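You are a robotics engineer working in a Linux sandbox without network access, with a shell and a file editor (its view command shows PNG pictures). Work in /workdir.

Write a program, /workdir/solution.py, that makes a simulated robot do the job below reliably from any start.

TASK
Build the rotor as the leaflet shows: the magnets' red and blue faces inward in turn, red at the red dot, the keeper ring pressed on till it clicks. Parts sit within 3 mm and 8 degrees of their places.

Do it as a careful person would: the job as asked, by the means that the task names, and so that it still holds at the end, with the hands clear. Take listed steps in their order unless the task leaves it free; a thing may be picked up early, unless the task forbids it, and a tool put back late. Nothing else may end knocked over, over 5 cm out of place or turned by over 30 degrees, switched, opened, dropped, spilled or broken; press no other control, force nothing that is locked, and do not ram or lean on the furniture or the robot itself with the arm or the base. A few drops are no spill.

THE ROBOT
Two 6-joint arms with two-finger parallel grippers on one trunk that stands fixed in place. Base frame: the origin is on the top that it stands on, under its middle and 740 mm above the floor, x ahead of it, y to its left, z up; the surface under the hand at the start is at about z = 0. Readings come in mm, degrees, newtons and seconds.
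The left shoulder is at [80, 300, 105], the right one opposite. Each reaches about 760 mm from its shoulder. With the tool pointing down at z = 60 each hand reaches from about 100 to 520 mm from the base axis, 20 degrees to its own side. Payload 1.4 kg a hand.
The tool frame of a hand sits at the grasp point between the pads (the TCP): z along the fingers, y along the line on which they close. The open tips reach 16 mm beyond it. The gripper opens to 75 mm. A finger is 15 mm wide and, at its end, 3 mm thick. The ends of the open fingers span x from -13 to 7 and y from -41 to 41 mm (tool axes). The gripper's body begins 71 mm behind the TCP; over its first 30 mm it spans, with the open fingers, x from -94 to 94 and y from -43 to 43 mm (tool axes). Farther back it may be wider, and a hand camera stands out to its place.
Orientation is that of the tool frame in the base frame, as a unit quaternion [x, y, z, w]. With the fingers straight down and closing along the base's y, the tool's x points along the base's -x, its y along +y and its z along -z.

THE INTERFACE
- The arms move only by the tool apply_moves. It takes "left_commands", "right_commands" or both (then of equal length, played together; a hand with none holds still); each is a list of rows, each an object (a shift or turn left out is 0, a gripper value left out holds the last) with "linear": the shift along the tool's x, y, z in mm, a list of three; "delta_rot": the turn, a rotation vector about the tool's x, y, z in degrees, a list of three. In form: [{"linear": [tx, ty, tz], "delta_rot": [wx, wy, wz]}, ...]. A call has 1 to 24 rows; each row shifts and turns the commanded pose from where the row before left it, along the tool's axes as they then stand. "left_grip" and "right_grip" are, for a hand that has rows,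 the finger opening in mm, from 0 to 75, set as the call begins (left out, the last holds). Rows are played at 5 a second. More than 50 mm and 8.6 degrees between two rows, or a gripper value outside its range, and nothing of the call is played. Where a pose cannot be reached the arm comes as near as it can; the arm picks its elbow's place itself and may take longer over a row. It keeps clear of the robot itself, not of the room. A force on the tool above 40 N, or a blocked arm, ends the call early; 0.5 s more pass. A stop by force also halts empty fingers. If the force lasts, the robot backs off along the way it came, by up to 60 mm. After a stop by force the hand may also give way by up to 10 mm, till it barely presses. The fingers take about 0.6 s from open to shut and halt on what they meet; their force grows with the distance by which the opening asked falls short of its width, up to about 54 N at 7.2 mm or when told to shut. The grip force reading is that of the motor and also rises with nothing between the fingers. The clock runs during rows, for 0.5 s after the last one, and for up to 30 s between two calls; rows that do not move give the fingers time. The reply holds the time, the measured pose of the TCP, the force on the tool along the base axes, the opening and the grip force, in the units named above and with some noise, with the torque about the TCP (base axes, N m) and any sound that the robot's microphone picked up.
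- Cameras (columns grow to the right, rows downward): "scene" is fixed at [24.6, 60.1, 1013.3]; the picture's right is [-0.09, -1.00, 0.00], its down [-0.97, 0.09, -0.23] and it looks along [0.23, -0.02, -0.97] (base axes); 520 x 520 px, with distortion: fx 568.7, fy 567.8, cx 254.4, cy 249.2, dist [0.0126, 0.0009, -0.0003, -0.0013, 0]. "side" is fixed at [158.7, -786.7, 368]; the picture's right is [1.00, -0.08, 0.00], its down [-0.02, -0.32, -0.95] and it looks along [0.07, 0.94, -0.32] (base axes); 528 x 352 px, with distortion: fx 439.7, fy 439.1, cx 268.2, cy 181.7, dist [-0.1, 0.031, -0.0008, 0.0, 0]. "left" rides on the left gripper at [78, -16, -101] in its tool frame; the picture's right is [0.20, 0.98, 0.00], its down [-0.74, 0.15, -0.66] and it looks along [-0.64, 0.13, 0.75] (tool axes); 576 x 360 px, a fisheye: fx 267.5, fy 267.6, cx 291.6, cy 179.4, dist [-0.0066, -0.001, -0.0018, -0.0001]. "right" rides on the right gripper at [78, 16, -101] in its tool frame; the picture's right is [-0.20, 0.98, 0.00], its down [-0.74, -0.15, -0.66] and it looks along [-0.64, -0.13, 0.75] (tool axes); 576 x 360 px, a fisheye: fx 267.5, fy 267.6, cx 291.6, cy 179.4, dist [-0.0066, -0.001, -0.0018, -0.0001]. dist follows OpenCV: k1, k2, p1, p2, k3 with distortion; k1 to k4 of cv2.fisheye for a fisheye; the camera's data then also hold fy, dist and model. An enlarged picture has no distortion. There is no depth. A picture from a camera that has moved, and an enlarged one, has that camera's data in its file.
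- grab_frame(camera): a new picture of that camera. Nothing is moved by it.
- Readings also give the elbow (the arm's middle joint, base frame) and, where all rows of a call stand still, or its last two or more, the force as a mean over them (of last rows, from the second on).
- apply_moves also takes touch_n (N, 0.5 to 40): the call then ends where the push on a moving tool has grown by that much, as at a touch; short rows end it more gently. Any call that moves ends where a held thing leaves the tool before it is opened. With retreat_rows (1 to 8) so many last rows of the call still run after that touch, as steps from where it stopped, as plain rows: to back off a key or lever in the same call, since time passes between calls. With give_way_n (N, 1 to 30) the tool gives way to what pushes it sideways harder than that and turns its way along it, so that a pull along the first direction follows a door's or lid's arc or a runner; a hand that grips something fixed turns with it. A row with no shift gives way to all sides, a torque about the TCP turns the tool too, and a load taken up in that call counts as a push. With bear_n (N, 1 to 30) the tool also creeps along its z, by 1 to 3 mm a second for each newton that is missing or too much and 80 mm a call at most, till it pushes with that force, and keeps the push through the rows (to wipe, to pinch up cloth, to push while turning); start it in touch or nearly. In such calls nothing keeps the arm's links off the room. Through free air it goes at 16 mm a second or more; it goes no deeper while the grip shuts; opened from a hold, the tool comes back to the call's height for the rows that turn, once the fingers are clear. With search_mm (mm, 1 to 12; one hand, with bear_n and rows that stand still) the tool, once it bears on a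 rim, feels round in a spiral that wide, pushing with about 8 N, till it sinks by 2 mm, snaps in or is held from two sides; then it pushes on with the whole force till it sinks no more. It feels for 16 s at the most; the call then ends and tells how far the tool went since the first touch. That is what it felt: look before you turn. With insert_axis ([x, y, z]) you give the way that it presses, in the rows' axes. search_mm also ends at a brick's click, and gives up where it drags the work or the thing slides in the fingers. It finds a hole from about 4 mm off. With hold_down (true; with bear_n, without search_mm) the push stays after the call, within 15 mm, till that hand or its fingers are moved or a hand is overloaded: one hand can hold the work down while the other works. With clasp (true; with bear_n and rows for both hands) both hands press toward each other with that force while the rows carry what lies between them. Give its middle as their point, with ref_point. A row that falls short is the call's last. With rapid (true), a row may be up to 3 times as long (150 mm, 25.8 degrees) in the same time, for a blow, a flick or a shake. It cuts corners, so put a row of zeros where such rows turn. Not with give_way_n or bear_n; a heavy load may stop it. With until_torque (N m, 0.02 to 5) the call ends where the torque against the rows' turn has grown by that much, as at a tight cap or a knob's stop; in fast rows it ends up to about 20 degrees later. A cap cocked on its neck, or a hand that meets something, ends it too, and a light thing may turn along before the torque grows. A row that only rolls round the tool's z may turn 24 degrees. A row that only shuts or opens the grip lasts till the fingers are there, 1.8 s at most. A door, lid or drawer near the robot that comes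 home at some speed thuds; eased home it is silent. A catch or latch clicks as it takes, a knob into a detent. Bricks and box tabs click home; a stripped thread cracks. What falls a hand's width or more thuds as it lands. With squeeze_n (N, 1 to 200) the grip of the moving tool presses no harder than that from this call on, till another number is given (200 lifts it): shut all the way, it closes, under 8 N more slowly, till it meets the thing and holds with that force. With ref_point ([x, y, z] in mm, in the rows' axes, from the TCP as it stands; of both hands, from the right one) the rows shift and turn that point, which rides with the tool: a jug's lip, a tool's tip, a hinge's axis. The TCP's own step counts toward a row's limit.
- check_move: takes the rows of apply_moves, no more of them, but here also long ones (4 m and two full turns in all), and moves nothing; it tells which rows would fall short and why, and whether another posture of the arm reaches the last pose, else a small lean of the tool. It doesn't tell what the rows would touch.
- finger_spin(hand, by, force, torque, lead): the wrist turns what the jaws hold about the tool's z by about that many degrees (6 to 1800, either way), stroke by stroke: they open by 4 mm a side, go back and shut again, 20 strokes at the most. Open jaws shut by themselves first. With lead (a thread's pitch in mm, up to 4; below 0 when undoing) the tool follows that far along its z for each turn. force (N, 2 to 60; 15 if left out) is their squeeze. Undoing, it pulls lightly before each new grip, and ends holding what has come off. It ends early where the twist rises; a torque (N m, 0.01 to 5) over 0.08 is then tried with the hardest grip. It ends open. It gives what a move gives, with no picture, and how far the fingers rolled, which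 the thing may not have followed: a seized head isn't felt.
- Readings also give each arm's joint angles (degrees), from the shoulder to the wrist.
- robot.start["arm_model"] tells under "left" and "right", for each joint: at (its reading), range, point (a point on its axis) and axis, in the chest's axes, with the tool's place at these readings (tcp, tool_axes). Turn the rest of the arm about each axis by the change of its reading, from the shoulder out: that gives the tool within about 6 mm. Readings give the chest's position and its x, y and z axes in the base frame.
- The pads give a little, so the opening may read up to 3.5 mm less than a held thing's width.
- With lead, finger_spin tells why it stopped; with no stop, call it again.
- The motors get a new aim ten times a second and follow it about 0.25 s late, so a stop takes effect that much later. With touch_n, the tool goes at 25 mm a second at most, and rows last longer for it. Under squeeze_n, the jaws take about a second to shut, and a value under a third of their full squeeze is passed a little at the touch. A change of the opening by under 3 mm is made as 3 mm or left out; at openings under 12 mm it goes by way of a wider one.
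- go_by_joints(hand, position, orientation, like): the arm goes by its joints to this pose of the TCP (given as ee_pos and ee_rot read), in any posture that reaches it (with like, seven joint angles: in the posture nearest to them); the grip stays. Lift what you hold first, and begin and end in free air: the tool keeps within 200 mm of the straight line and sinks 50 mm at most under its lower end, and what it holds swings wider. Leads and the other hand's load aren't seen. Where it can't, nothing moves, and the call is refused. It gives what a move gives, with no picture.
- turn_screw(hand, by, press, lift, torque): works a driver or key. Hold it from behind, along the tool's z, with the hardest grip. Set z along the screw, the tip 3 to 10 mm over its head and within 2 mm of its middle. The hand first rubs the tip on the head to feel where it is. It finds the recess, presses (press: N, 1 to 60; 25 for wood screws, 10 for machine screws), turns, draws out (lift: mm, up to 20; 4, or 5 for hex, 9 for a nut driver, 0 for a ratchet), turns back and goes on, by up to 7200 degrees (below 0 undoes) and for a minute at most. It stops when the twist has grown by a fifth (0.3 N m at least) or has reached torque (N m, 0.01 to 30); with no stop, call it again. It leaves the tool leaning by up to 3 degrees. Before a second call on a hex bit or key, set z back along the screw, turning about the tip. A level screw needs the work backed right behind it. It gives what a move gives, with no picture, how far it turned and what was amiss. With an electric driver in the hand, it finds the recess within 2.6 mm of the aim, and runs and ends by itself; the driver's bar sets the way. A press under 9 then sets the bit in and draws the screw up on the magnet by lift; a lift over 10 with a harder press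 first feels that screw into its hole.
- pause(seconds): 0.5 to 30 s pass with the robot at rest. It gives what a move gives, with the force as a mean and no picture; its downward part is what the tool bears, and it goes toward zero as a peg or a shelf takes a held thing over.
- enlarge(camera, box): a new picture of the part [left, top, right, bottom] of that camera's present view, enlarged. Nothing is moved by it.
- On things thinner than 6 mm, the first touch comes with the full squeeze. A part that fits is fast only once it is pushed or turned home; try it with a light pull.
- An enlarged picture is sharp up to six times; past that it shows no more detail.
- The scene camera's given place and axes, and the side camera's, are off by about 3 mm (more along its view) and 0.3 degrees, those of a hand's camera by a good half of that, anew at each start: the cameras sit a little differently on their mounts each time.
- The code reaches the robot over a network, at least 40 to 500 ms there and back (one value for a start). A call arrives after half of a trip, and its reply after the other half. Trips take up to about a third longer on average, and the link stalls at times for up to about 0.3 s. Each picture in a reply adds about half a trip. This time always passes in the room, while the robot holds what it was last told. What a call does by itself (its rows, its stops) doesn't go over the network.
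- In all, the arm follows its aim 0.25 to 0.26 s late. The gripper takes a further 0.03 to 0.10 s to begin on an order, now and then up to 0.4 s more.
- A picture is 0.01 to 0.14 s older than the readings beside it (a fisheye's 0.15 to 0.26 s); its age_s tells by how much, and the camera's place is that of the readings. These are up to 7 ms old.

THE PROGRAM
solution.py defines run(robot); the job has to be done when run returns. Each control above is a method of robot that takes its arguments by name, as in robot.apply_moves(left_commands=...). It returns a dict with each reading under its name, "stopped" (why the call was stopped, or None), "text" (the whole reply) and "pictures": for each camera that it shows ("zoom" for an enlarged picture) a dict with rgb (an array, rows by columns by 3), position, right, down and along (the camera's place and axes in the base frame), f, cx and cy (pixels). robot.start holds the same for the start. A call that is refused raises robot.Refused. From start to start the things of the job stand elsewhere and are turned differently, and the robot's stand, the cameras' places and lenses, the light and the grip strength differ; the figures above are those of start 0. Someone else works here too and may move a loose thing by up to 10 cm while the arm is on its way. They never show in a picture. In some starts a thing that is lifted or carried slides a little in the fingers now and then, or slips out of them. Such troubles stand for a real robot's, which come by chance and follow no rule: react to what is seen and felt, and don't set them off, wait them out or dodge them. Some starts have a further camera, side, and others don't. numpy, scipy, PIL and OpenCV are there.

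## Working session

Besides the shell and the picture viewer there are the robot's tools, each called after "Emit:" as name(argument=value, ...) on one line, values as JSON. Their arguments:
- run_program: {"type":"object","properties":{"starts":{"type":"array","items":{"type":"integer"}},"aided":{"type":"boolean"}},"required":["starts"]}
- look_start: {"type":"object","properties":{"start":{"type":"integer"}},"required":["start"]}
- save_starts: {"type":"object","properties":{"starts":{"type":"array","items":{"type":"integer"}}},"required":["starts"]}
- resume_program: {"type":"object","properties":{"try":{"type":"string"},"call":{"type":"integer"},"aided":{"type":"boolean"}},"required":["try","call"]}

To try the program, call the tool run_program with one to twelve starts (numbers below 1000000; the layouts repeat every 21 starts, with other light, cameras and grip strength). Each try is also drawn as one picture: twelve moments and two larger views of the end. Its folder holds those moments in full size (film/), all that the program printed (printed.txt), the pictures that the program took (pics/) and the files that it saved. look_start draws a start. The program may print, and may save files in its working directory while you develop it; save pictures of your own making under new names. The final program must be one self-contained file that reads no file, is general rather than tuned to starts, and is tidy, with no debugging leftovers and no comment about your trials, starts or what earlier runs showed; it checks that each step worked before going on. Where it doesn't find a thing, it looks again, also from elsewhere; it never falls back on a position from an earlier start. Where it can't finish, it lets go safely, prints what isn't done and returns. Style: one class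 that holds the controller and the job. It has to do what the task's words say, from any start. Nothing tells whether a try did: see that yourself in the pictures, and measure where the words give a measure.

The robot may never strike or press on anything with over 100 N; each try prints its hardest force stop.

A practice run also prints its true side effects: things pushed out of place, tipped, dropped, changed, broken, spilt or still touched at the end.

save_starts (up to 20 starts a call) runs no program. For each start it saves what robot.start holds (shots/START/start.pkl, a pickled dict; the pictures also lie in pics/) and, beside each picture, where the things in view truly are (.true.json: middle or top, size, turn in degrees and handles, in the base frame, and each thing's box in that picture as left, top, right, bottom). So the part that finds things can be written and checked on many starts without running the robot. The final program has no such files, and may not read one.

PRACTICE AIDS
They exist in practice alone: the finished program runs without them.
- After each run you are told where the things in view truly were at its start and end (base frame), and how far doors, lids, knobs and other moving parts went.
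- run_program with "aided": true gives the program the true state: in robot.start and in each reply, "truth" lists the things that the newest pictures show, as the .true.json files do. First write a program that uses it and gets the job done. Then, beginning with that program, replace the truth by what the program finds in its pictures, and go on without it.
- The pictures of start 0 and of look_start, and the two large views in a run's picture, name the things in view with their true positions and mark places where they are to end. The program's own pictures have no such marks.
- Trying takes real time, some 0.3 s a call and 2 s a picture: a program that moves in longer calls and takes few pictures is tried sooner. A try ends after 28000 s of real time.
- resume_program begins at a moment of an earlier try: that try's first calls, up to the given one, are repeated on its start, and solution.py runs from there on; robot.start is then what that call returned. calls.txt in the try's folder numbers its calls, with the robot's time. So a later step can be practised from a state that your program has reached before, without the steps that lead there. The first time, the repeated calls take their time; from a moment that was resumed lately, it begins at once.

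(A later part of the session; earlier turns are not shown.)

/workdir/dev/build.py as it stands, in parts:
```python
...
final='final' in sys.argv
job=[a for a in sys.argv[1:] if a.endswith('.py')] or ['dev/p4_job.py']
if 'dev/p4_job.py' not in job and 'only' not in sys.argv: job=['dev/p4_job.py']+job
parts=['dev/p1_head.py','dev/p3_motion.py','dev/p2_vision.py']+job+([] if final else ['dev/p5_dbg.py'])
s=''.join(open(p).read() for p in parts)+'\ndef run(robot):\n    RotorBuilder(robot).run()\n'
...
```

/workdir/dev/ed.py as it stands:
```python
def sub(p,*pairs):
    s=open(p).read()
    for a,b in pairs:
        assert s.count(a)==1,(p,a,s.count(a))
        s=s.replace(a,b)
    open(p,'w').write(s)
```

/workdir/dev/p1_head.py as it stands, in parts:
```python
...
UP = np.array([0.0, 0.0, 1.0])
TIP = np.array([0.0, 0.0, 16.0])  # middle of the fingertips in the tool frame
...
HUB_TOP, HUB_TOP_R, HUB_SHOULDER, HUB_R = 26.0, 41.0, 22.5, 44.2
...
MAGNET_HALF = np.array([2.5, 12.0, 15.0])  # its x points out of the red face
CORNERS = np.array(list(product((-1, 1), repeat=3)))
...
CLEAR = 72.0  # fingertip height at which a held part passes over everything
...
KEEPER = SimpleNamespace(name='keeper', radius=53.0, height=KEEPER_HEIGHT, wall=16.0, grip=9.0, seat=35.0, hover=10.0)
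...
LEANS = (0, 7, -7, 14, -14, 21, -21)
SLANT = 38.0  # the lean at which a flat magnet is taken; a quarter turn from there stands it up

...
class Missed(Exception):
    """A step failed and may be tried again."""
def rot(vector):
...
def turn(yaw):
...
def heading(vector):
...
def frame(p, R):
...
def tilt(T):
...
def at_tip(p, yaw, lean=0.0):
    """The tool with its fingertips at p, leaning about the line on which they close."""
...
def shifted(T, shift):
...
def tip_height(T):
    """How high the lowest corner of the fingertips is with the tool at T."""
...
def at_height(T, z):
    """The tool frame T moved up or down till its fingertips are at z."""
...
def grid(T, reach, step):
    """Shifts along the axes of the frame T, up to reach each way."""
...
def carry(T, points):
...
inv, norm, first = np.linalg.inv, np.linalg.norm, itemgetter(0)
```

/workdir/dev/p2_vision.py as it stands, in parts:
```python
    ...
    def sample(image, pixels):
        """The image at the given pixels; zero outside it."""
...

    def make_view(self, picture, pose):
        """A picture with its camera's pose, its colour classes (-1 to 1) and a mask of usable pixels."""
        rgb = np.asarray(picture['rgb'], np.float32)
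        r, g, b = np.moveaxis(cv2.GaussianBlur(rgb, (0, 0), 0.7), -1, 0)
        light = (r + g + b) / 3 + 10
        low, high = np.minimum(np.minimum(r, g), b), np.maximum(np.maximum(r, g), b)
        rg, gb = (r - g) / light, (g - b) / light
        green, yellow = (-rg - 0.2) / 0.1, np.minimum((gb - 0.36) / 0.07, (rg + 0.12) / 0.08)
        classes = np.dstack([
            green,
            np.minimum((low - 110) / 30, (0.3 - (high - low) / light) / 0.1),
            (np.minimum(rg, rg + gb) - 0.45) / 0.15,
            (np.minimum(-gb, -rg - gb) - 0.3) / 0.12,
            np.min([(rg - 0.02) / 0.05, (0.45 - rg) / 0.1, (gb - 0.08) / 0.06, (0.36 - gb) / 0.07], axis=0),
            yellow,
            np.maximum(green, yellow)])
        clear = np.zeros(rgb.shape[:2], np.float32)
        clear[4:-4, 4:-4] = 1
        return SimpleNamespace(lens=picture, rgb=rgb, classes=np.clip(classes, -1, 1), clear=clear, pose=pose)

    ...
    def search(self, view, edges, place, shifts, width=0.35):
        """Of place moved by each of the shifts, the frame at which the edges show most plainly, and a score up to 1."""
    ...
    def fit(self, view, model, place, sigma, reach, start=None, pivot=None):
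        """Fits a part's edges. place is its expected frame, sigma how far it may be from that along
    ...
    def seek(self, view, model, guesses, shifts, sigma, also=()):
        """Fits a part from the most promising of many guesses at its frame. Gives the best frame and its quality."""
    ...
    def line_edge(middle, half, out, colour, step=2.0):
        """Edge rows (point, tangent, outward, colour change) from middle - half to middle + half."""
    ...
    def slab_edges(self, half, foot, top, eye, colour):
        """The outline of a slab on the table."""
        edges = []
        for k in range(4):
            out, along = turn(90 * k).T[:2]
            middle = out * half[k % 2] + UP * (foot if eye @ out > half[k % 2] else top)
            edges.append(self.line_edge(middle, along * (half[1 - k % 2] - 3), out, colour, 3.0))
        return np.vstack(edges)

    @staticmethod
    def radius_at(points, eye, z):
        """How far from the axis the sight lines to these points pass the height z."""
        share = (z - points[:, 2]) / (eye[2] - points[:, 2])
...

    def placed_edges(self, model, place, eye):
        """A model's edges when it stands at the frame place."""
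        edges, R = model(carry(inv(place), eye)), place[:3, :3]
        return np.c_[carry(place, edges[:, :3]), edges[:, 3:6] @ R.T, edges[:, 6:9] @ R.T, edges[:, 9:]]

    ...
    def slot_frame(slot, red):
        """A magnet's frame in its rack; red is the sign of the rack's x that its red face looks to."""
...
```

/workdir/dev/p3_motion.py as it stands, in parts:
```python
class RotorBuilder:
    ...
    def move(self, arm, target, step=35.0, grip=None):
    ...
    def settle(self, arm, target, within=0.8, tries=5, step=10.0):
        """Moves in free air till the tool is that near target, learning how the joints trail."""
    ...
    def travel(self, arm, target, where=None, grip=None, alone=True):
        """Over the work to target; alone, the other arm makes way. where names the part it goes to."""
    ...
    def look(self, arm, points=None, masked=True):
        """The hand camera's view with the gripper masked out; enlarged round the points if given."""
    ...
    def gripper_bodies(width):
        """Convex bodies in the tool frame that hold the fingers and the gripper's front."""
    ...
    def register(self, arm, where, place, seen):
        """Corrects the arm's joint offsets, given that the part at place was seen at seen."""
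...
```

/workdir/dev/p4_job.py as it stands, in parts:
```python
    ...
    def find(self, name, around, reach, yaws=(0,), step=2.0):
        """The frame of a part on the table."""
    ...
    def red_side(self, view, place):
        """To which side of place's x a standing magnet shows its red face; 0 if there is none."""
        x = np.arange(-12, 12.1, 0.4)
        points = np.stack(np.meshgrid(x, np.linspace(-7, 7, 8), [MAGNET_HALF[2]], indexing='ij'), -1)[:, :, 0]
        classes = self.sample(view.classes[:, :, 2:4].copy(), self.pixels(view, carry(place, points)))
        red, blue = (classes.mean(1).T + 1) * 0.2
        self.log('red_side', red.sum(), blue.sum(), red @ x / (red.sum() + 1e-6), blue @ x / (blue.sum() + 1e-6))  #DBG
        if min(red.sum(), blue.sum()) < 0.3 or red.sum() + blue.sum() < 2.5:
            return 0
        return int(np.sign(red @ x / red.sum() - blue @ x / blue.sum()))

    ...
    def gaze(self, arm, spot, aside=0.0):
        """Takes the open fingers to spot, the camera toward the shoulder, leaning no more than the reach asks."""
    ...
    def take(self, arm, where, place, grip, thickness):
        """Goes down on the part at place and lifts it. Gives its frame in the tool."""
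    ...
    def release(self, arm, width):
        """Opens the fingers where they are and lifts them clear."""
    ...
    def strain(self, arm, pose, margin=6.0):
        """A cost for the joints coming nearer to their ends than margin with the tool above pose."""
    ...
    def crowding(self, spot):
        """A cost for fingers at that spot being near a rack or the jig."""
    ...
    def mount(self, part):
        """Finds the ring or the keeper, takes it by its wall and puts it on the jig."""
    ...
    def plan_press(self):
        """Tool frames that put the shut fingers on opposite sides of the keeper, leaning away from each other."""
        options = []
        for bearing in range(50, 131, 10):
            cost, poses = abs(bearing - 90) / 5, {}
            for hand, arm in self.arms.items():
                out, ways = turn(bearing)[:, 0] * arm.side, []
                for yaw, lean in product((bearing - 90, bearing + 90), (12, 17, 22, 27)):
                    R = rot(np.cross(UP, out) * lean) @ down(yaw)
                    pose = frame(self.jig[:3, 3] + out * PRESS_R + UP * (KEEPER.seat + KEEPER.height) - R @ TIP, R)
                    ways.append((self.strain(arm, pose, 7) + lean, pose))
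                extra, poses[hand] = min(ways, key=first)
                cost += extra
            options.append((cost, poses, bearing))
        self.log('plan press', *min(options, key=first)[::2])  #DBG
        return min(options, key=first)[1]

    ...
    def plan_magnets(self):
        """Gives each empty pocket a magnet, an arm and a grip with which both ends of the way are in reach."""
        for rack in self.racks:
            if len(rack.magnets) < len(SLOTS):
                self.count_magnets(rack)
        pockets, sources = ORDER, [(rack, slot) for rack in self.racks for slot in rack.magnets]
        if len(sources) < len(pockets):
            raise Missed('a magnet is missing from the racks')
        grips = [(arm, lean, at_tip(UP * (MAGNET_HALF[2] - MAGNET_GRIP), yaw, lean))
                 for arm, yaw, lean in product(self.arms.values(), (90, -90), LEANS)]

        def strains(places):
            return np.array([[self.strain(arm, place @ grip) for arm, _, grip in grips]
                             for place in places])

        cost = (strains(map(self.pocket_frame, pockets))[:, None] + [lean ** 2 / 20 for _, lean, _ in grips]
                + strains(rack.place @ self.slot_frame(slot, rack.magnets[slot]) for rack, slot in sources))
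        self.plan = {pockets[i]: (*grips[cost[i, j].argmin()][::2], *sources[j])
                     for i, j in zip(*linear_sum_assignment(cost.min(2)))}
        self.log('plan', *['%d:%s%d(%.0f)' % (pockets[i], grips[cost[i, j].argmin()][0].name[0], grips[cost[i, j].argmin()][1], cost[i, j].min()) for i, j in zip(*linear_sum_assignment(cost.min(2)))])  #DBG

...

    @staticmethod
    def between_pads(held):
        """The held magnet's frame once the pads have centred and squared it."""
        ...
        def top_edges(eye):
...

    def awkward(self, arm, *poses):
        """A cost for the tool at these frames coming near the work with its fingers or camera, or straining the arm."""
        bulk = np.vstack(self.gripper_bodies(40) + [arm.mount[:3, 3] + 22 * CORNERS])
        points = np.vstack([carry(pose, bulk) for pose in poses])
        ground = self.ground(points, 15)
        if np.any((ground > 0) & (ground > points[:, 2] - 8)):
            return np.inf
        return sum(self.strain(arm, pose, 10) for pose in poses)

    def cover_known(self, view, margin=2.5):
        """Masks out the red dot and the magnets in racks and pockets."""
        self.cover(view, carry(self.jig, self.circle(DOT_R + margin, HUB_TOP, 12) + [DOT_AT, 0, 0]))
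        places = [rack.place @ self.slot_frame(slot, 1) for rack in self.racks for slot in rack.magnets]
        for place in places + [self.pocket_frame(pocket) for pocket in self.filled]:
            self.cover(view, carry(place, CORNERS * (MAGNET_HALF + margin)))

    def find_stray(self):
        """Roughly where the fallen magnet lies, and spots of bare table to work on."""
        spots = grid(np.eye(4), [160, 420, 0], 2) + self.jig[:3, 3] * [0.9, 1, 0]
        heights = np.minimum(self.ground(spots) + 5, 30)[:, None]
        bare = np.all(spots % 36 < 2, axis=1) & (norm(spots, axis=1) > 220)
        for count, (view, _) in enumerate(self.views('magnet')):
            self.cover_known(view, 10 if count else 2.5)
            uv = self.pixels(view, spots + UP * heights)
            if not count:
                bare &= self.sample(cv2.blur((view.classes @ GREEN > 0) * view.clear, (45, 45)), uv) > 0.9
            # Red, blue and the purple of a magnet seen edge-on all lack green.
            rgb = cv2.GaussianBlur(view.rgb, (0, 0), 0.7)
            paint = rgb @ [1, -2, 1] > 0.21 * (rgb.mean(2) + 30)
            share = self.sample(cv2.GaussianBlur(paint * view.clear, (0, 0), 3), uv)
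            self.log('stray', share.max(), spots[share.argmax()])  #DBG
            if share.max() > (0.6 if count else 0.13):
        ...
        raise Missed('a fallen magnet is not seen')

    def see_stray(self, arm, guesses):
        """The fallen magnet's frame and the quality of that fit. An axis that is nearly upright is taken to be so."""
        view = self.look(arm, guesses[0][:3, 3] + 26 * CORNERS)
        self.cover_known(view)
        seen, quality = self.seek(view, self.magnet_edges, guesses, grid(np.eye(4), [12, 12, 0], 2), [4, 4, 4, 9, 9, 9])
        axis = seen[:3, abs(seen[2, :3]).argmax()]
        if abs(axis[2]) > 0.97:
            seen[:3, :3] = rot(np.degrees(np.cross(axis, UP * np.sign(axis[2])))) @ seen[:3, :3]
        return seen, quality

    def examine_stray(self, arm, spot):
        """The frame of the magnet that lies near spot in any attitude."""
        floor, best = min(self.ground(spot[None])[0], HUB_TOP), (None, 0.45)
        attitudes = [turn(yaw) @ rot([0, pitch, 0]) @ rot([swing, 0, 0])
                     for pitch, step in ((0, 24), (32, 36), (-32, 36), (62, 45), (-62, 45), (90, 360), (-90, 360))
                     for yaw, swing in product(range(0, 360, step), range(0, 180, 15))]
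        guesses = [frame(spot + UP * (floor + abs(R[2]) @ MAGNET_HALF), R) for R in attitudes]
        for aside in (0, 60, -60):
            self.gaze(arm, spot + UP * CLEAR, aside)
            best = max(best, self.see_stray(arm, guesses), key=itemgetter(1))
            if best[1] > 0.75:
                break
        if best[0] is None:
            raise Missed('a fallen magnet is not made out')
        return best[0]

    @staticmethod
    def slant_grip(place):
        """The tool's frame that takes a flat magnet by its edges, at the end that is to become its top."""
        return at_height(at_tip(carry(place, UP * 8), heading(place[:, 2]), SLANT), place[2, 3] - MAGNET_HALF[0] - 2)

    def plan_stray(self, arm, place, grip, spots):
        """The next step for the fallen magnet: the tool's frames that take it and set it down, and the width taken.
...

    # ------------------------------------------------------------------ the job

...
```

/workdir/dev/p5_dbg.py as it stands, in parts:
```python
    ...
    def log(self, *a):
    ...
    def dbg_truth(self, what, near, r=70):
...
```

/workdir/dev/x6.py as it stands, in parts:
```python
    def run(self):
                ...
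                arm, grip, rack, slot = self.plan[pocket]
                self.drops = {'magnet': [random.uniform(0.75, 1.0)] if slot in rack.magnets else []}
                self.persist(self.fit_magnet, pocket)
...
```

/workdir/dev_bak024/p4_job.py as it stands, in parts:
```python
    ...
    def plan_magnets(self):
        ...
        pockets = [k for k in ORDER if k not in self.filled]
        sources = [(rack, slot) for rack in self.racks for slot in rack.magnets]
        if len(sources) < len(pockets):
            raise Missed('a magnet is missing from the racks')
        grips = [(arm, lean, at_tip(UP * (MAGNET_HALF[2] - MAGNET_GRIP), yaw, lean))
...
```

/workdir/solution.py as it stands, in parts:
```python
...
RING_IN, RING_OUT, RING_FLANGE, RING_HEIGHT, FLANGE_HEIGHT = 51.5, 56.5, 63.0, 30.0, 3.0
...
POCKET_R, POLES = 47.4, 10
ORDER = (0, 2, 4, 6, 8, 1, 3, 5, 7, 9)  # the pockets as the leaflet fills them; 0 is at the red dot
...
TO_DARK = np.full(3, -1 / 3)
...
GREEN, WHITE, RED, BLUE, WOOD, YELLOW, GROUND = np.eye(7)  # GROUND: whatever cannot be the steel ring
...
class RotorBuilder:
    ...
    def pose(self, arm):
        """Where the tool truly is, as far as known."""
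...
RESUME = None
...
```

View /workdir/dev/m.png

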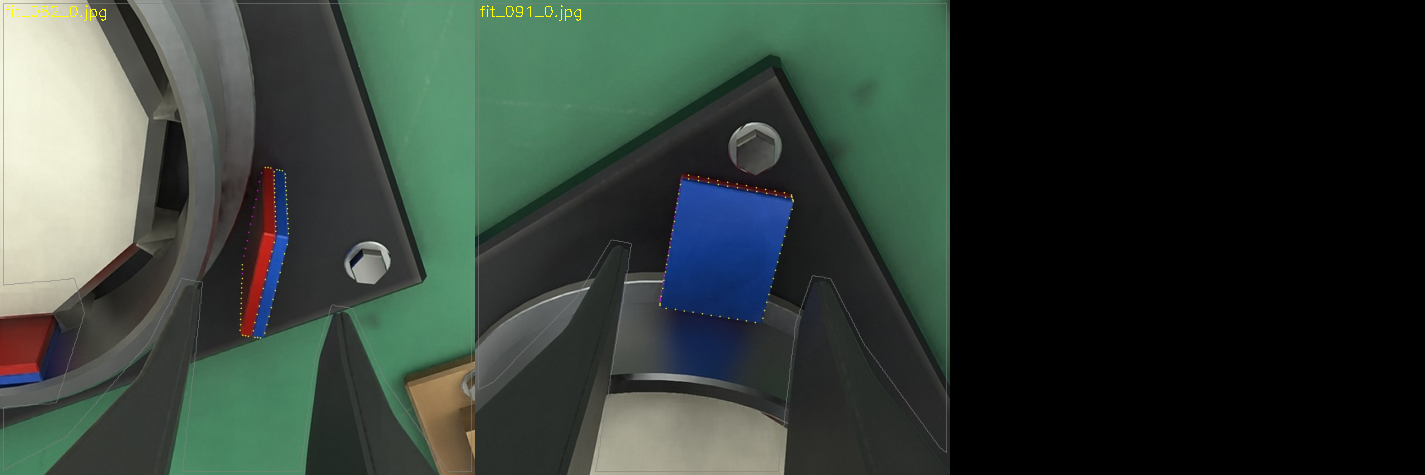

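```bash
cd /workdir && python3 - <<'E'
s=open('dev/p4_job.py').read()
a=s.index('    def awkward(self'); b=s.index('    def cover_known(')
s=s[:a]+'''    def lowest(self, tool, width):
        """How low the fingertips get under that frame, opened for a thing of that width, before they meet the work."""
        fingers = np.array(self.gripper_bodies(width + PLAY)[:6])
        points = carry(tool, np.linspace(fingers[:, :4], fingers[:, 4:], 6).reshape(-1, 3))
        return tip_height(tool) + (self.ground(points, 2) - points[:, 2]).max()

    def awkward(self, arm, margin, *poses):
        """A cost for the tool at these frames straining the arm, or coming within margin of the work."""
        bulk = np.vstack(self.gripper_bodies(40) + [arm.mount[:3, 3] + 22 * CORNERS])
        points = np.vstack([carry(pose, bulk) for pose in poses])
        ground = self.ground(points, margin)
        if np.any((ground > 0) & (ground > points[:, 2] - margin / 2)):
            return np.inf
        return sum(self.strain(arm, pose, 7 + margin / 4) for pose in poses)

'''+s[b:]
a=s.index('    def see_stray(self'); b=s.index('    @staticmethod\n    def slant_grip')
s=s[:a]+'''    def see_stray(self, arm, guesses):
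        """The fallen magnet's frame and the quality of that fit. An axis that is nearly upright is taken to be so."""
        view = self.look(arm, guesses[0][:3, 3] + 30 * CORNERS)
        self.cover_known(view)
        seen, quality = self.seek(view, self.magnet_edges, guesses, grid(np.eye(4), [16, 16, 0], 2), [4, 4, 4, 9, 9, 9])
        axis = seen[:3, abs(seen[2, :3]).argmax()]
        if abs(axis[2]) > 0.97:
            seen[:3, :3] = rot(np.degrees(np.cross(axis, UP * np.sign(axis[2])))) @ seen[:3, :3]
        return seen, quality

    def examine_stray(self, arm, spot):
        """The frame of the magnet that lies near spot. In the open it lies square, and corrects the arm's height."""
        floor, in_open = min(self.ground(spot[None])[0], HUB_TOP), not self.ground(spot[None], 25)[0]
        pitches = [(0, 24), (90, 360), (-90, 360)] + ([] if in_open else [(32, 36), (-32, 36), (62, 45), (-62, 45)])
        attitudes = [turn(yaw) @ rot([0, pitch, 0]) @ rot([swing, 0, 0]) for pitch, step in pitches
                     for yaw, swing in product(range(0, 360, step), range(0, 180, 90 if in_open and not pitch else 15))]
        guesses = [frame(spot + UP * (floor + abs(R[2]) @ MAGNET_HALF), R) for R in attitudes]
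        seen, quality = None, 0.45
        for aside in (0, 60, -60):
            self.gaze(arm, spot + UP * CLEAR, aside)
            seen, quality = max((seen, quality), self.see_stray(arm, guesses), key=itemgetter(1))
            if quality > 0.75:
                break
        if seen is None:
            raise Missed('a fallen magnet is not made out')
        place = shifted(seen, UP * in_open * (abs(seen[2, :3]) @ MAGNET_HALF - seen[2, 3]))
        self.register(arm, 'magnet', place, seen)
        return place

'''+s[b:]
a=s.index('    def plan_stray(self'); b=s.index('    # ------------------------------------------------------------------ the job')
s=s[:a]+'''    def free_grip(self, arm, place):
        """The tool's frame that gets the best hold on a magnet in any attitude, and the axis on which it closes."""
        corners, options = carry(place, CORNERS * MAGNET_HALF), []
        low, top = corners[:, 2].min(), corners[:, 2].max()
        spot = 0.3 * place[:3, 3] + 0.7 * corners[corners[:, 2] > top - 6].mean(0)
        for axis, sense, lean, along in product(range(3), (1, -1), LEANS, (0, 6, -6)):
            across = place[:3, axis] * sense
            tool = at_tip(spot + np.cross(across, UP) * along, heading(across) - 90, lean)
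            lowest = self.lowest(tool, 2 * MAGNET_HALF[axis])
            tool = at_height(tool, max(top - 9, low - 2, lowest - 2))
            cost = 100 * across[2] ** 2 + 15 * max(0, lowest + 5 - top) + abs(lean) / 3 + abs(along) + 3 * (axis != 1)
            options.append((cost + self.strain(arm, tool), tool, axis))
        return min(options, key=first)[1:]

    def plan_stray(self, arm, place, grip, spots):
        """The next step for the fallen magnet: the tool's frames that take it and set it down, and the width taken.
        Upright, it is taken for good; flat and in the open, it is stood up; else it is laid in the open."""
        sizes = 2 * MAGNET_HALF
        spots = sorted(spots, key=lambda spot: norm(spot - place[:3, 3]))
        benches = [frame(spot, turn(yaw)) for spot, yaw in product(spots, range(0, 360, 45))
                   if 220 < norm((spot - arm.points[0])[:2]) < 380]
        if not benches:
            raise Missed('there is no bare table to stand a fallen magnet on')
        for end in (place, place @ frame(np.zeros(3), rot([180, 0, 0]))):
            tool = end @ grip
            if end[2, 2] > 0.99 and self.lowest(tool, sizes[0]) < tip_height(tool) and self.strain(arm, tool) < 30:
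                return tool, None, sizes[0]
            tool = self.slant_grip(end)
            if abs(end[2, 0]) > 0.99 and self.awkward(arm, 10, tool) < 50:
                stands = [shifted(bench, UP * (MAGNET_HALF[2] - 3)) for bench in benches]
                stand = min(stands, key=lambda T: self.awkward(arm, 24, T @ inv(end) @ tool, T @ grip))
                return tool, stand @ inv(end) @ tool, sizes[1]
        tool, axis = self.free_grip(arm, place)
        foot = min(place[2, 3] - abs(place[2, :3]) @ MAGNET_HALF, tip_height(tool) + 2)
        base = frame([*place[:2, 3], foot], turn(heading(place[:, 2])))
        # Held by its faces, it is set down askew, so that it falls flat.
        askew = frame(np.zeros(3), rot(base[:3, :3].T @ tool[:3, 0] * 25 * (axis == 0)))
        flat = frame(UP * MAGNET_HALF[0], rot([0, 90, 0]))
        puts = [(bench @ askew @ inv(base) @ tool, self.slant_grip(bench @ flat)) for bench in benches]
        return tool, min(puts, key=lambda poses: self.awkward(arm, 24, *poses))[0], sizes[axis]

    def take_stray(self, arm, grip):
        """Brings a fallen magnet upright, step by step, and takes it. Gives its frame in the tool."""
        self.keeper = self.find(KEEPER.name, (350, 0), 520)
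        for _ in range(6):
            spot, spots = self.find_stray()
            place = self.examine_stray(arm, spot)
            self.dbg_truth('stray', place[:3, 3], 18)  #DBG
            tool, put, width = self.plan_stray(arm, place, grip, spots)
            self.log('STRAY at', place[:3, 3], place[2, :3] * 100, 'w', width, 'tool', carry(tool, TIP), heading(-tool[:, 0]), tilt(tool), 'put', *(() if put is None else (carry(put, TIP), heading(-put[:, 0]), tilt(put))))  #DBG
            top = place[2, 3] + abs(place[2, :3]) @ MAGNET_HALF
            above = at_height(tool, max(top, self.lowest(tool, width)) + 12)
            self.travel(arm, at_height(tool, CLEAR), 'magnet', width + PLAY)
            self.settle(arm, above, 2)
            seen, quality = self.see_stray(arm, [place])
            if quality > 0.5:
                self.register(arm, 'magnet', place, frame(seen[:3, 3], place[:3, :3]))
            self.settle(arm, above, 1.2)
            held = self.take(arm, 'magnet', place, inv(place) @ tool, width)
            if put is None:
                return held @ frame(np.zeros(3), rot([0 if place[2, 2] > 0 else 180, 0, 0]))
            self.travel(arm, at_height(put, CLEAR))
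            self.settle(arm, shifted(put, UP * 14), 2)
            self.move(arm, put, 3)
            self.release(arm, width + PLAY)
        raise Missed('a fallen magnet is not brought upright')

'''+s[b:]
s=s.replace("heights = np.minimum(self.ground(spots) + 5, 30)[:, None]","heights = np.minimum(self.ground(spots) + 10, 32)[:, None]")
open('dev/p4_job.py','w').write(s)
exec(open('dev/ed.py').read())
sub('dev/p1_head.py',("SLANT = 38.0","PLAY = 15.0  # how much wider than a fallen magnet the fingers open\nSLANT = 38.0"))
E
sed -i 's/random.uniform(0.75, 1.0)/random.uniform(0.6, 1.0)/' dev/x6.py && python3 dev/build.py dev/x6.py && cat > dev/st.py <<'E'
import re,sys,glob
for f in sorted(glob.glob(f'runs/{sys.argv[1]}_start*/log.txt')):
    out=[]
    for l in open(f):
        l=re.sub(' +',' ',l).replace('[ ','[')
        if 'STRAY' in l:
            m=re.search(r'p(\d+)\] STRAY at \[(.*?)\] \[(.*?)\] w (\d+).*\] (\S+) (\S+) put(.*)',l.replace('put [','put ('),) if 0 else re.search(r'p(\d+)\] STRAY at \[(.*?)\] \[(.*?)\] w (\d+)\S* tool \[.*?\] (\S+) (\S+) put(.*)',l)
            p=[round(float(x)) for x in m[2].split()]; a=[round(float(x)/10) for x in m[3].split()]
            out.append('p%s%s%s w%s%s'%(m[1],p,a,m[4],' FINAL' if not m[7].strip() else ' stand' if m[6]=='38.00' else ''))
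        elif 'DROP' in l: out.append('\n DROP')
        elif 'DONE' in l: out.append('DONE')
        elif 'MISSED' in l and 'purpose' not in l: out.append('MISS:'+l.split('MISSED')[1].strip()[:28])
        elif 'BLOCKED' in l: out.append('BLK')
        elif 'out of reach' in l: out.append('reach')
    print(f.split('/')[1],*[o.replace(', ',',') for o in out],sep=' | ')
E
```

```text
(no output)
```

Emit:
run_program(starts=[0,7,12,9], aided=true)

```text
start 0: the program ran to its end; ended at 871 s after 451 calls; force stops 0; side effects: none; picture: runs/027_start0/film.png
truly, at the start (base frame, mm): steel rotor ring middle [379.0, 299.0, 15.0], turned 144.0 degrees; rotor magnet middle [235.0, 335.0, 20.0], turned -90.0 degrees; rotor magnet middle [235.0, 295.0, 20.0], turned -90.0 degrees; rotor magnet middle [235.0, 255.0, 20.0], turned 90.0 degrees; rotor magnet middle [235.0, 215.0, 20.0], turned -90.0 degrees; rotor magnet middle [235.0, 175.0, 20.0], turned 90.0 degrees; rotor magnet middle [235.0, -115.0, 20.0], turned 90.0 degrees; rotor magnet middle [235.0, -155.0, 20.0], turned 90.0 degrees; rotor magnet middle [235.0, -195.0, 20.0], turned -90.0 degrees; rotor magnet middle [235.0, -235.0, 20.0], turned 90.0 degrees; rotor magnet middle [235.0, -275.0, 20.0], turned -90.0 degrees; keeper ring middle [363.0, -204.0, 6.0], turned 174.0 degrees; leaflet middle [576.0, -59.0, 133.0], turned -98.0 degrees
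truly, at the end (base frame, mm): steel rotor ring middle [320.0, 30.0, 25.0], turned 101.0 degrees; rotor magnet middle [235.0, 335.0, 20.0], turned -90.0 degrees; rotor magnet middle [235.0, 295.0, 20.0], turned -90.0 degrees; rotor magnet middle [281.0, 58.0, 25.0], turned 54.0 degrees; rotor magnet middle [334.0, 75.0, 25.0], turned -18.0 degrees; rotor magnet middle [367.0, 30.0, 25.0], turned -90.0 degrees; rotor magnet middle [235.0, -115.0, 20.0], turned 90.0 degrees; rotor magnet middle [235.0, -155.0, 20.0], turned 90.0 degrees; rotor magnet middle [235.0, -195.0, 20.0], turned -90.0 degrees; rotor magnet middle [235.0, -235.0, 20.0], turned 90.0 degrees; rotor magnet middle [281.0, 2.0, 25.0], turned 126.0 degrees; keeper ring middle [363.0, -204.0, 6.0], turned 174.0 degrees; long axle middle [235.0, -965.0, 101.0], turned -90.0 degrees
Fitted.

start 7: the program ran to its end; ended at 621 s after 399 calls; force stops 0; side effects: none; picture: runs/027_start7/film.png
truly, at the start (base frame, mm): steel rotor ring middle [405.0, 254.0, 15.0], turned -159.0 degrees; rotor magnet middle [235.0, 335.0, 20.0], turned -90.0 degrees; rotor magnet middle [235.0, 295.0, 20.0], turned -90.0 degrees; rotor magnet middle [235.0, 255.0, 20.0], turned 90.0 degrees; rotor magnet middle [235.0, 215.0, 20.0], turned -90.0 degrees; rotor magnet middle [235.0, 175.0, 20.0], turned 90.0 degrees; rotor magnet middle [235.0, -115.0, 20.0], turned 90.0 degrees; rotor magnet middle [235.0, -155.0, 20.0], turned 90.0 degrees; rotor magnet middle [235.0, -195.0, 20.0], turned -90.0 degrees; rotor magnet middle [235.0, -235.0, 20.0], turned 90.0 degrees; rotor magnet middle [235.0, -275.0, 20.0], turned -90.0 degrees; keeper ring middle [393.0, -185.0, 6.0], turned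 82.0 degrees; leaflet middle [637.0, 61.0, 133.0], turned -79.0 degrees
truly, at the end (base frame, mm): steel rotor ring middle [320.0, 30.0, 25.0], turned 166.0 degrees; rotor magnet middle [235.0, 335.0, 20.0], turned -90.0 degrees; rotor magnet middle [235.0, 295.0, 20.0], turned -90.0 degrees; rotor magnet middle [335.0, 75.0, 25.0], turned 162.0 degrees; rotor magnet middle [367.0, 30.0, 25.0], turned -90.0 degrees; rotor magnet middle [282.0, 58.0, 25.0], turned 54.0 degrees; rotor magnet middle [235.0, -115.0, 20.0], turned 90.0 degrees; rotor magnet middle [235.0, -155.0, 20.0], turned 90.0 degrees; rotor magnet middle [235.0, -195.0, 20.0], turned -90.0 degrees; rotor magnet middle [282.0, 2.0, 25.0], turned 126.0 degrees; rotor magnet middle [235.0, -275.0, 20.0], turned -90.0 degrees; keeper ring middle [393.0, -185.0, 6.0], turned 82.0 degrees
Fitted.

start 12: the program ran to its end; ended at 1100 s after 559 calls; force stops 0; side effects: none; picture: runs/027_start12/film.png
truly, at the start (base frame, mm): steel rotor ring middle [357.0, 422.0, 15.0], turned 172.0 degrees; rotor magnet middle [235.0, 435.0, 20.0], turned -90.0 degrees; rotor magnet middle [235.0, 395.0, 20.0], turned -90.0 degrees; rotor magnet middle [235.0, 355.0, 20.0], turned 90.0 degrees; rotor magnet middle [235.0, 315.0, 20.0], turned -90.0 degrees; rotor magnet middle [235.0, 275.0, 20.0], turned 90.0 degrees; rotor magnet middle [235.0, -15.0, 20.0], turned 90.0 degrees; rotor magnet middle [235.0, -55.0, 20.0], turned 90.0 degrees; rotor magnet middle [235.0, -95.0, 20.0], turned -90.0 degrees; rotor magnet middle [235.0, -135.0, 20.0], turned 90.0 degrees; rotor magnet middle [235.0, -175.0, 20.0], turned -90.0 degrees; keeper ring middle [356.0, -85.0, 6.0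], turned -46.0 degrees; leaflet middle [618.0, 14.0, 133.0], turned -90.0 degrees
truly, at the end (base frame, mm): steel rotor ring middle [320.0, 130.0, 25.0], turned 121.0 degrees; rotor magnet middle [235.0, 435.0, 20.0], turned -90.0 degrees; rotor magnet middle [235.0, 395.0, 20.0], turned -90.0 degrees; rotor magnet middle [282.0, 158.0, 25.0], turned -126.0 degrees; rotor magnet middle [335.0, 175.0, 25.0], turned -18.0 degrees; rotor magnet middle [368.0, 130.0, 25.0], turned -91.0 degrees; rotor magnet middle [235.0, -15.0, 20.0], turned 90.0 degrees; rotor magnet middle [235.0, -55.0, 20.0], turned 90.0 degrees; rotor magnet middle [235.0, -95.0, 20.0], turned -90.0 degrees; rotor magnet middle [235.0, -135.0, 20.0], turned 90.0 degrees; rotor magnet middle [282.0, 102.0, 25.0], turned 126.0 degrees; keeper ring middle [356.0, -85.0, 6.0], turned -46.0 degrees; long axle middle [235.0, -865.0, 101.0], turned -90.0 degrees; planet carrier middle [-5.0, -830.0, 19.0], turned -90.0 degrees; rotor bell middle [235.0, -950.0, 34.0], turned -90.0 degrees
Fitted.

start 9: the program ran to its end; ended at 433 s after 322 calls; force stops 0; side effects: none; picture: runs/027_start9/film.png
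truly, at the start (base frame, mm): steel rotor ring middle [366.0, 214.0, 15.0], turned 46.0 degrees; rotor magnet middle [235.0, 335.0, 20.0], turned -90.0 degrees; rotor magnet middle [235.0, 295.0, 20.0], turned -90.0 degrees; rotor magnet middle [235.0, 255.0, 20.0], turned 90.0 degrees; rotor magnet middle [235.0, 215.0, 20.0], turned -90.0 degrees; rotor magnet middle [235.0, 175.0, 20.0], turned 90.0 degrees; rotor magnet middle [235.0, -115.0, 20.0], turned 90.0 degrees; rotor magnet middle [235.0, -155.0, 20.0], turned 90.0 degrees; rotor magnet middle [235.0, -195.0, 20.0], turned -90.0 degrees; rotor magnet middle [235.0, -235.0, 20.0], turned 90.0 degrees; rotor magnet middle [235.0, -275.0, 20.0], turned -90.0 degrees; keeper ring middle [405.0, -187.0, 6.0], turned -60.0 degrees; leaflet middle [615.0, -102.0, 133.0], turned -91.0 degrees
truly, at the end (base frame, mm): 
Fitted.
```

```bash
cd /workdir && python3 dev/st.py 027
```

```text
027_start0 | 
 DROP | p28[327,42,28][-10,0,0] w24 | p32[362,177,2][-10,0,0] w24 stand | p36[358,178,15][0,0,10] w5 FINAL | DONE | 
 DROP | p55[292,118,8][9,5,0] w30 | p59[361,177,2][10,0,0] w24 stand | MISS:a part slipped out of the fi | p68[404,297,2][10,0,0] w24 | p72[396,257,2][10,0,0] w24 stand | p76[394,297,15][0,0,10] w5 FINAL | DONE | 
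 DROP | p97[271,125,9][9,2,-2] w24 | p101[362,182,2][10,0,0] w24 stand | p105[333,218,15][0,0,10] w5 FINAL | DONE | 
 DROP | p123[275,-41,25][0,0,10] w5 FINAL | DONE
027_start12 | 
 DROP | p26[336,166,40][0,0,10] w5 FINAL | DONE | 
 DROP | p47[337,199,27][-4,3,9] w24 | MISS:the fingers did not close on | p58[339,213,21][-10,0,0] w24 | MISS:the fingers did not close on | p67[341,212,12][-10,0,0] w24 | p71[361,360,2][-10,0,0] w24 stand | p75[362,435,15][0,0,10] w5 FINAL | DONE | 
 DROP | p93[301,220,10][-8,0,5] w24 | p97[395,257,2][-10,0,0] w24 stand | p101[328,288,15][0,0,10] w5 FINAL | DONE | 
 DROP | p119[290,14,12][0,10,0] w5 | p123[309,-247,2][-10,0,0] w24 stand | p127[352,-262,2][-10,0,0] w24 | p131[360,-252,2][-10,0,0] w24 stand | p135[375,-239,2][-10,0,0] w24 | p139[360,-253,2][-10,0,0] w24 stand | MISS:a fallen magnet is not broug | p148[374,-240,2][-10,0,0] w24 | p152[360,-251,2][-10,0,0] w24 stand | p156[363,-250,15][0,0,10] w5 FINAL | DONE
027_start7 | 
 DROP | p30[429,21,8][-9,5,0] w30 | p34[389,186,2][-10,0,0] w24 stand | p38[398,184,15][0,0,10] w5 FINAL | DONE | 
 DROP | p57[279,119,9][10,0,0] w30 | p61[358,179,2][10,0,0] w24 stand | p65[429,280,15][0,0,10] w5 FINAL | DONE | 
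 DROP | p87[275,93,24][0,0,10] w5 FINAL | DONE | 
 DROP | p107[269,-123,4][10,0,0] w30 | p111[288,-359,2][10,0,0] w24 stand | p115[361,-353,15][0,0,10] w5 FINAL | DONE
027_start9 | 
 DROP | p29[330,148,12][0,10,0] w5 | p33[345,321,2][10,0,0] w24 stand | p37[402,324,15][0,0,10] w5 FINAL | DONE | 
 DROP | p58[330,106,24][0,0,10] w5 FINAL | DONE | 
 DROP | p77[272,85,26][0,0,10] w5 FINAL | DONE | 
 DROP | p97[310,-85,15][0,0,10] w5 FINAL | DONE
```

```bash
cd /workdir && cp -r dev dev_bak027 && python3 dev/build.py final && wc solution.py && awk 'length>120{print FNR": "$0}' solution.py && cat > dev/lint.py <<'E'
import ast,re
src=open('solution.py').read(); tree=ast.parse(src)
for f in ast.walk(tree):
    if isinstance(f,ast.FunctionDef):
        st={n.id for n in ast.walk(f) if isinstance(n,ast.Name) and isinstance(n.ctx,ast.Store)}|{a.arg for a in f.args.args}
        ld={n.id for n in ast.walk(f) if isinstance(n,ast.Name) and isinstance(n.ctx,ast.Load)}
        u=st-ld-{'_'}
        if u: print('unused in',f.name,u)
        if len(re.findall(r'\b%s\b'%f.name,src))<2 and f.name!='__init__': print('unused function',f.name)
for n in tree.body:
    if isinstance(n,(ast.Assign,ast.Import,ast.ImportFrom)):
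        names=[x.id for t in n.targets for x in ast.walk(t) if isinstance(x,ast.Name)] if isinstance(n,ast.Assign) else [a.asname or a.name for a in n.names]
        for x in names:
            if len(re.findall(r'\b%s\b'%x,src))<2: print('unused global',x)
for a in set(re.findall(r'(?:self|arm|view|rack|part)\.(\w+)',src)):
    if len(re.findall(r'\b%s\b'%a,src))<2: print('attr once',a)
print(re.findall(r'.*(?:dbg|DBG|self\.log|truth|RESUME).*',src))
E
python3 dev/lint.py
```

```text
 1345  8738 70879 solution.py
583:             for start, end, out in (((5.5, 0, 16), (-5.5, 0, 16), (0, -1, 1)), ((-5.5, 0, 16), (-22.7, 0, -4), (0, -1, 0)),
619:                     edges.append(self.line_edge(corner, [1.8, 0, 0], out * np.sign(out[2] * sc) / norm(out), 2 * TO_DARK, 0.5))
694:                      (ring(22, 0, 24), GROUND), (ring(45, RING_HEIGHT, 36), GROUND), (ring(72, FLANGE_HEIGHT, 48), GROUND)]
897:                 takes.append((self.strain(arm, take @ grip) + self.crowding(carry(take @ grip, TIP)) + abs(aside) / 15, take))
1095:         score, start = self.search(view, top_edges(carry(inv(place), view.pose[:3, 3])), place, grid(place, [2.4, 1.5, 0], 0.3))
1100:         """Lowers the held magnet a little inside the ring's rim, then outward into the pocket, and lets it drop home."""
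unused in make_view {'self'}
unused in placed_edges {'self'}
unused in see_pocket {'score', 'seen'}
unused global BLUE
[]
```

```bash
cd /workdir && python3 - <<'E'
exec(open('dev/ed.py').read())
sub('dev/p2_vision.py',
('''        edges = []
        for side in (1, -1):
            for start, end, out in (((5.5, 0, 16), (-5.5, 0, 16), (0, -1, 1)), ((-5.5, 0, 16), (-22.7, 0, -4), (0, -1, 0)),
                                    ((5.8, 2.8, 15), (5.85, 7.4, -11.2), (0, 1, 0)),
                                    ((5.85, 7.4, -11.2), (6.2, 14, -28), (0, 1, 0)),
                                    ((5.5, 0.3, 16), (5.5, 2.2, 16), (1, 0, 1))):
                start, end, out = np.add([start, end, out], [[0, width / 2, 0]] * 2 + [[0, 0, 0]]) * [1, side, 1]
                half = (end - start) * 0.38
                edges.append(self.line_edge((start + end) / 2, half, out, -TO_DARK, min(1.5, norm(half) / 2.1)))
''','''        lines = [((5.5, 0, 16), (-5.5, 0, 16), (0, -1, 1)),
                 ((-5.5, 0, 16), (-22.7, 0, -4), (0, -1, 0)),
                 ((5.8, 2.8, 15), (5.85, 7.4, -11.2), (0, 1, 0)),
                 ((5.85, 7.4, -11.2), (6.2, 14, -28), (0, 1, 0)),
                 ((5.5, 0.3, 16), (5.5, 2.2, 16), (1, 0, 1))]
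        edges = []
        for side, line in product((1, -1), lines):
            start, end, out = np.add(line, [[0, width / 2, 0]] * 2 + [[0, 0, 0]]) * [1, side, 1]
            half = (end - start) * 0.38
            edges.append(self.line_edge((start + end) / 2, half, out, -TO_DARK, min(1.5, norm(half) / 2.1)))
'''),
('''                    edges.append(self.line_edge(corner, [1.8, 0, 0], out * np.sign(out[2] * sc) / norm(out), 2 * TO_DARK, 0.5))
''','''                    away = out * np.sign(out[2] * sc) / norm(out)
                    edges.append(self.line_edge(corner, [1.8, 0, 0], away, 2 * TO_DARK, 0.5))
'''),
('''                     (ring(22, 0, 24), GROUND), (ring(45, RING_HEIGHT, 36), GROUND), (ring(72, FLANGE_HEIGHT, 48), GROUND)]
''','''                     (ring(22, 0, 24), GROUND), (ring(45, RING_HEIGHT, 36), GROUND),
                     (ring(72, FLANGE_HEIGHT, 48), GROUND)]
'''),
("    def make_view(self, picture, pose):","    @staticmethod\n    def make_view(picture, pose):"),
("    def placed_edges(self, model, place, eye):","    @staticmethod\n    def placed_edges(model, place, eye):"))
sub('dev/p4_job.py',
('''                takes.append((self.strain(arm, take @ grip) + self.crowding(carry(take @ grip, TIP)) + abs(aside) / 15, take))
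''','''                cost = self.strain(arm, take @ grip) + self.crowding(carry(take @ grip, TIP))
                takes.append((cost + abs(aside) / 15, take))
'''),
('''        score, start = self.search(view, top_edges(carry(inv(place), view.pose[:3, 3])), place, grid(place, [2.4, 1.5, 0], 0.3))
        seen, quality = self.fit(view, top_edges, start, [0.5, 0.5, 1, 1, 1, 1.5], 1.5)
        self.log('pocket', pocket, score, quality, (inv(place) @ seen)[:3, 3])  #DBG
''','''        edges = top_edges(carry(inv(place), view.pose[:3, 3]))
        _, start = self.search(view, edges, place, grid(place, [2.4, 1.5, 0], 0.3))
        _, quality = self.fit(view, top_edges, start, [0.5, 0.5, 1, 1, 1, 1.5], 1.5)
        self.log('pocket', pocket, 0.0, quality, (inv(place) @ _)[:3, 3])  #DBG
'''),
('"""Lowers the held magnet a little inside the ring\'s rim, then outward into the pocket, and lets it drop home."""','"""Lowers the held magnet a little inside the ring\'s rim, then outward into the pocket, and lets go."""'),
("self.sample(view.classes[:, :, 2:4].copy(), ","self.sample(np.float32(view.classes @ np.c_[RED, BLUE]), "),
("            options.append((cost, poses, bearing))\n        self.log('plan press', *min(options, key=first)[::2])  #DBG\n","            options.append((cost, poses))\n"),
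('''        pockets, sources = ORDER, [(rack, slot) for rack in self.racks for slot in rack.magnets]
        if len(sources) < len(pockets):
''','''        sources = [(rack, slot) for rack in self.racks for slot in rack.magnets]
        if len(sources) < POLES:
'''),
('''            return np.array([[self.strain(arm, place @ grip) for arm, _, grip in grips]
                             for place in places])

        cost = (strains(map(self.pocket_frame, pockets))[:, None] + [lean ** 2 / 20 for _, lean, _ in grips]
                + strains(rack.place @ self.slot_frame(slot, rack.magnets[slot]) for rack, slot in sources))
        self.plan = {pockets[i]: (*grips[cost[i, j].argmin()][::2], *sources[j])
                     for i, j in zip(*linear_sum_assignment(cost.min(2)))}
''','''            return np.array([[self.strain(arm, place @ grip) for arm, _, grip in grips] for place in places])

        cost = (strains(map(self.pocket_frame, ORDER))[:, None] + [lean ** 2 / 20 for _, lean, _ in grips]
                + strains(rack.place @ self.slot_frame(slot, rack.magnets[slot]) for rack, slot in sources))
        for i, j in zip(*linear_sum_assignment(cost.min(2))):
            arm, _, grip = grips[cost[i, j].argmin()]
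            self.plan[ORDER[i]] = (arm, grip, *sources[j])
'''),
("(pockets[i], grips[cost","(ORDER[i], grips[cost"),
("Gives each empty pocket a magnet","Gives each pocket a magnet"),
)
E
python3 dev/build.py final && awk 'length>120{print FNR": "$0}' solution.py; python3 dev/lint.py; cat dev/x5.py
```

```text
[]

    def run(self):
        import random
        random.seed(int(self.reply['left_ee_pos'][0] * 1000 + self.reply['right_ee_pos'][1] * 77))
        self.drops = {'ring': [random.uniform(0.45, 1.0)], 'keeper': [random.uniform(0.45, 1.0)]}
        try:
            for arm in self.arms.values():
                self.calibrate_camera(arm)
            self.persist(self.find_jig)
            for side in (1, -1):
                self.persist(self.find_rack, side)
            for hand in ('right', 'left'):
                self.meet_jig(self.arms[hand])
            self.persist(self.mount, RING)
            self.ring_on = True
            self.persist(self.fit_magnet, 0)
            self.persist(self.mount, KEEPER)
            print('Mounted.')
        except Missed as reason:
            print('Not done:', reason)
        self.park(*self.arms.values())
```

```bash
cd /workdir && sed -i 's/            self.persist(self.fit_magnet, 0)/            self.persist(self.plan_magnets)\n            self.persist(self.fit_magnet, 0)/' dev/x5.py && python3 dev/build.py dev/x5.py
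```

```text
(no output)
```

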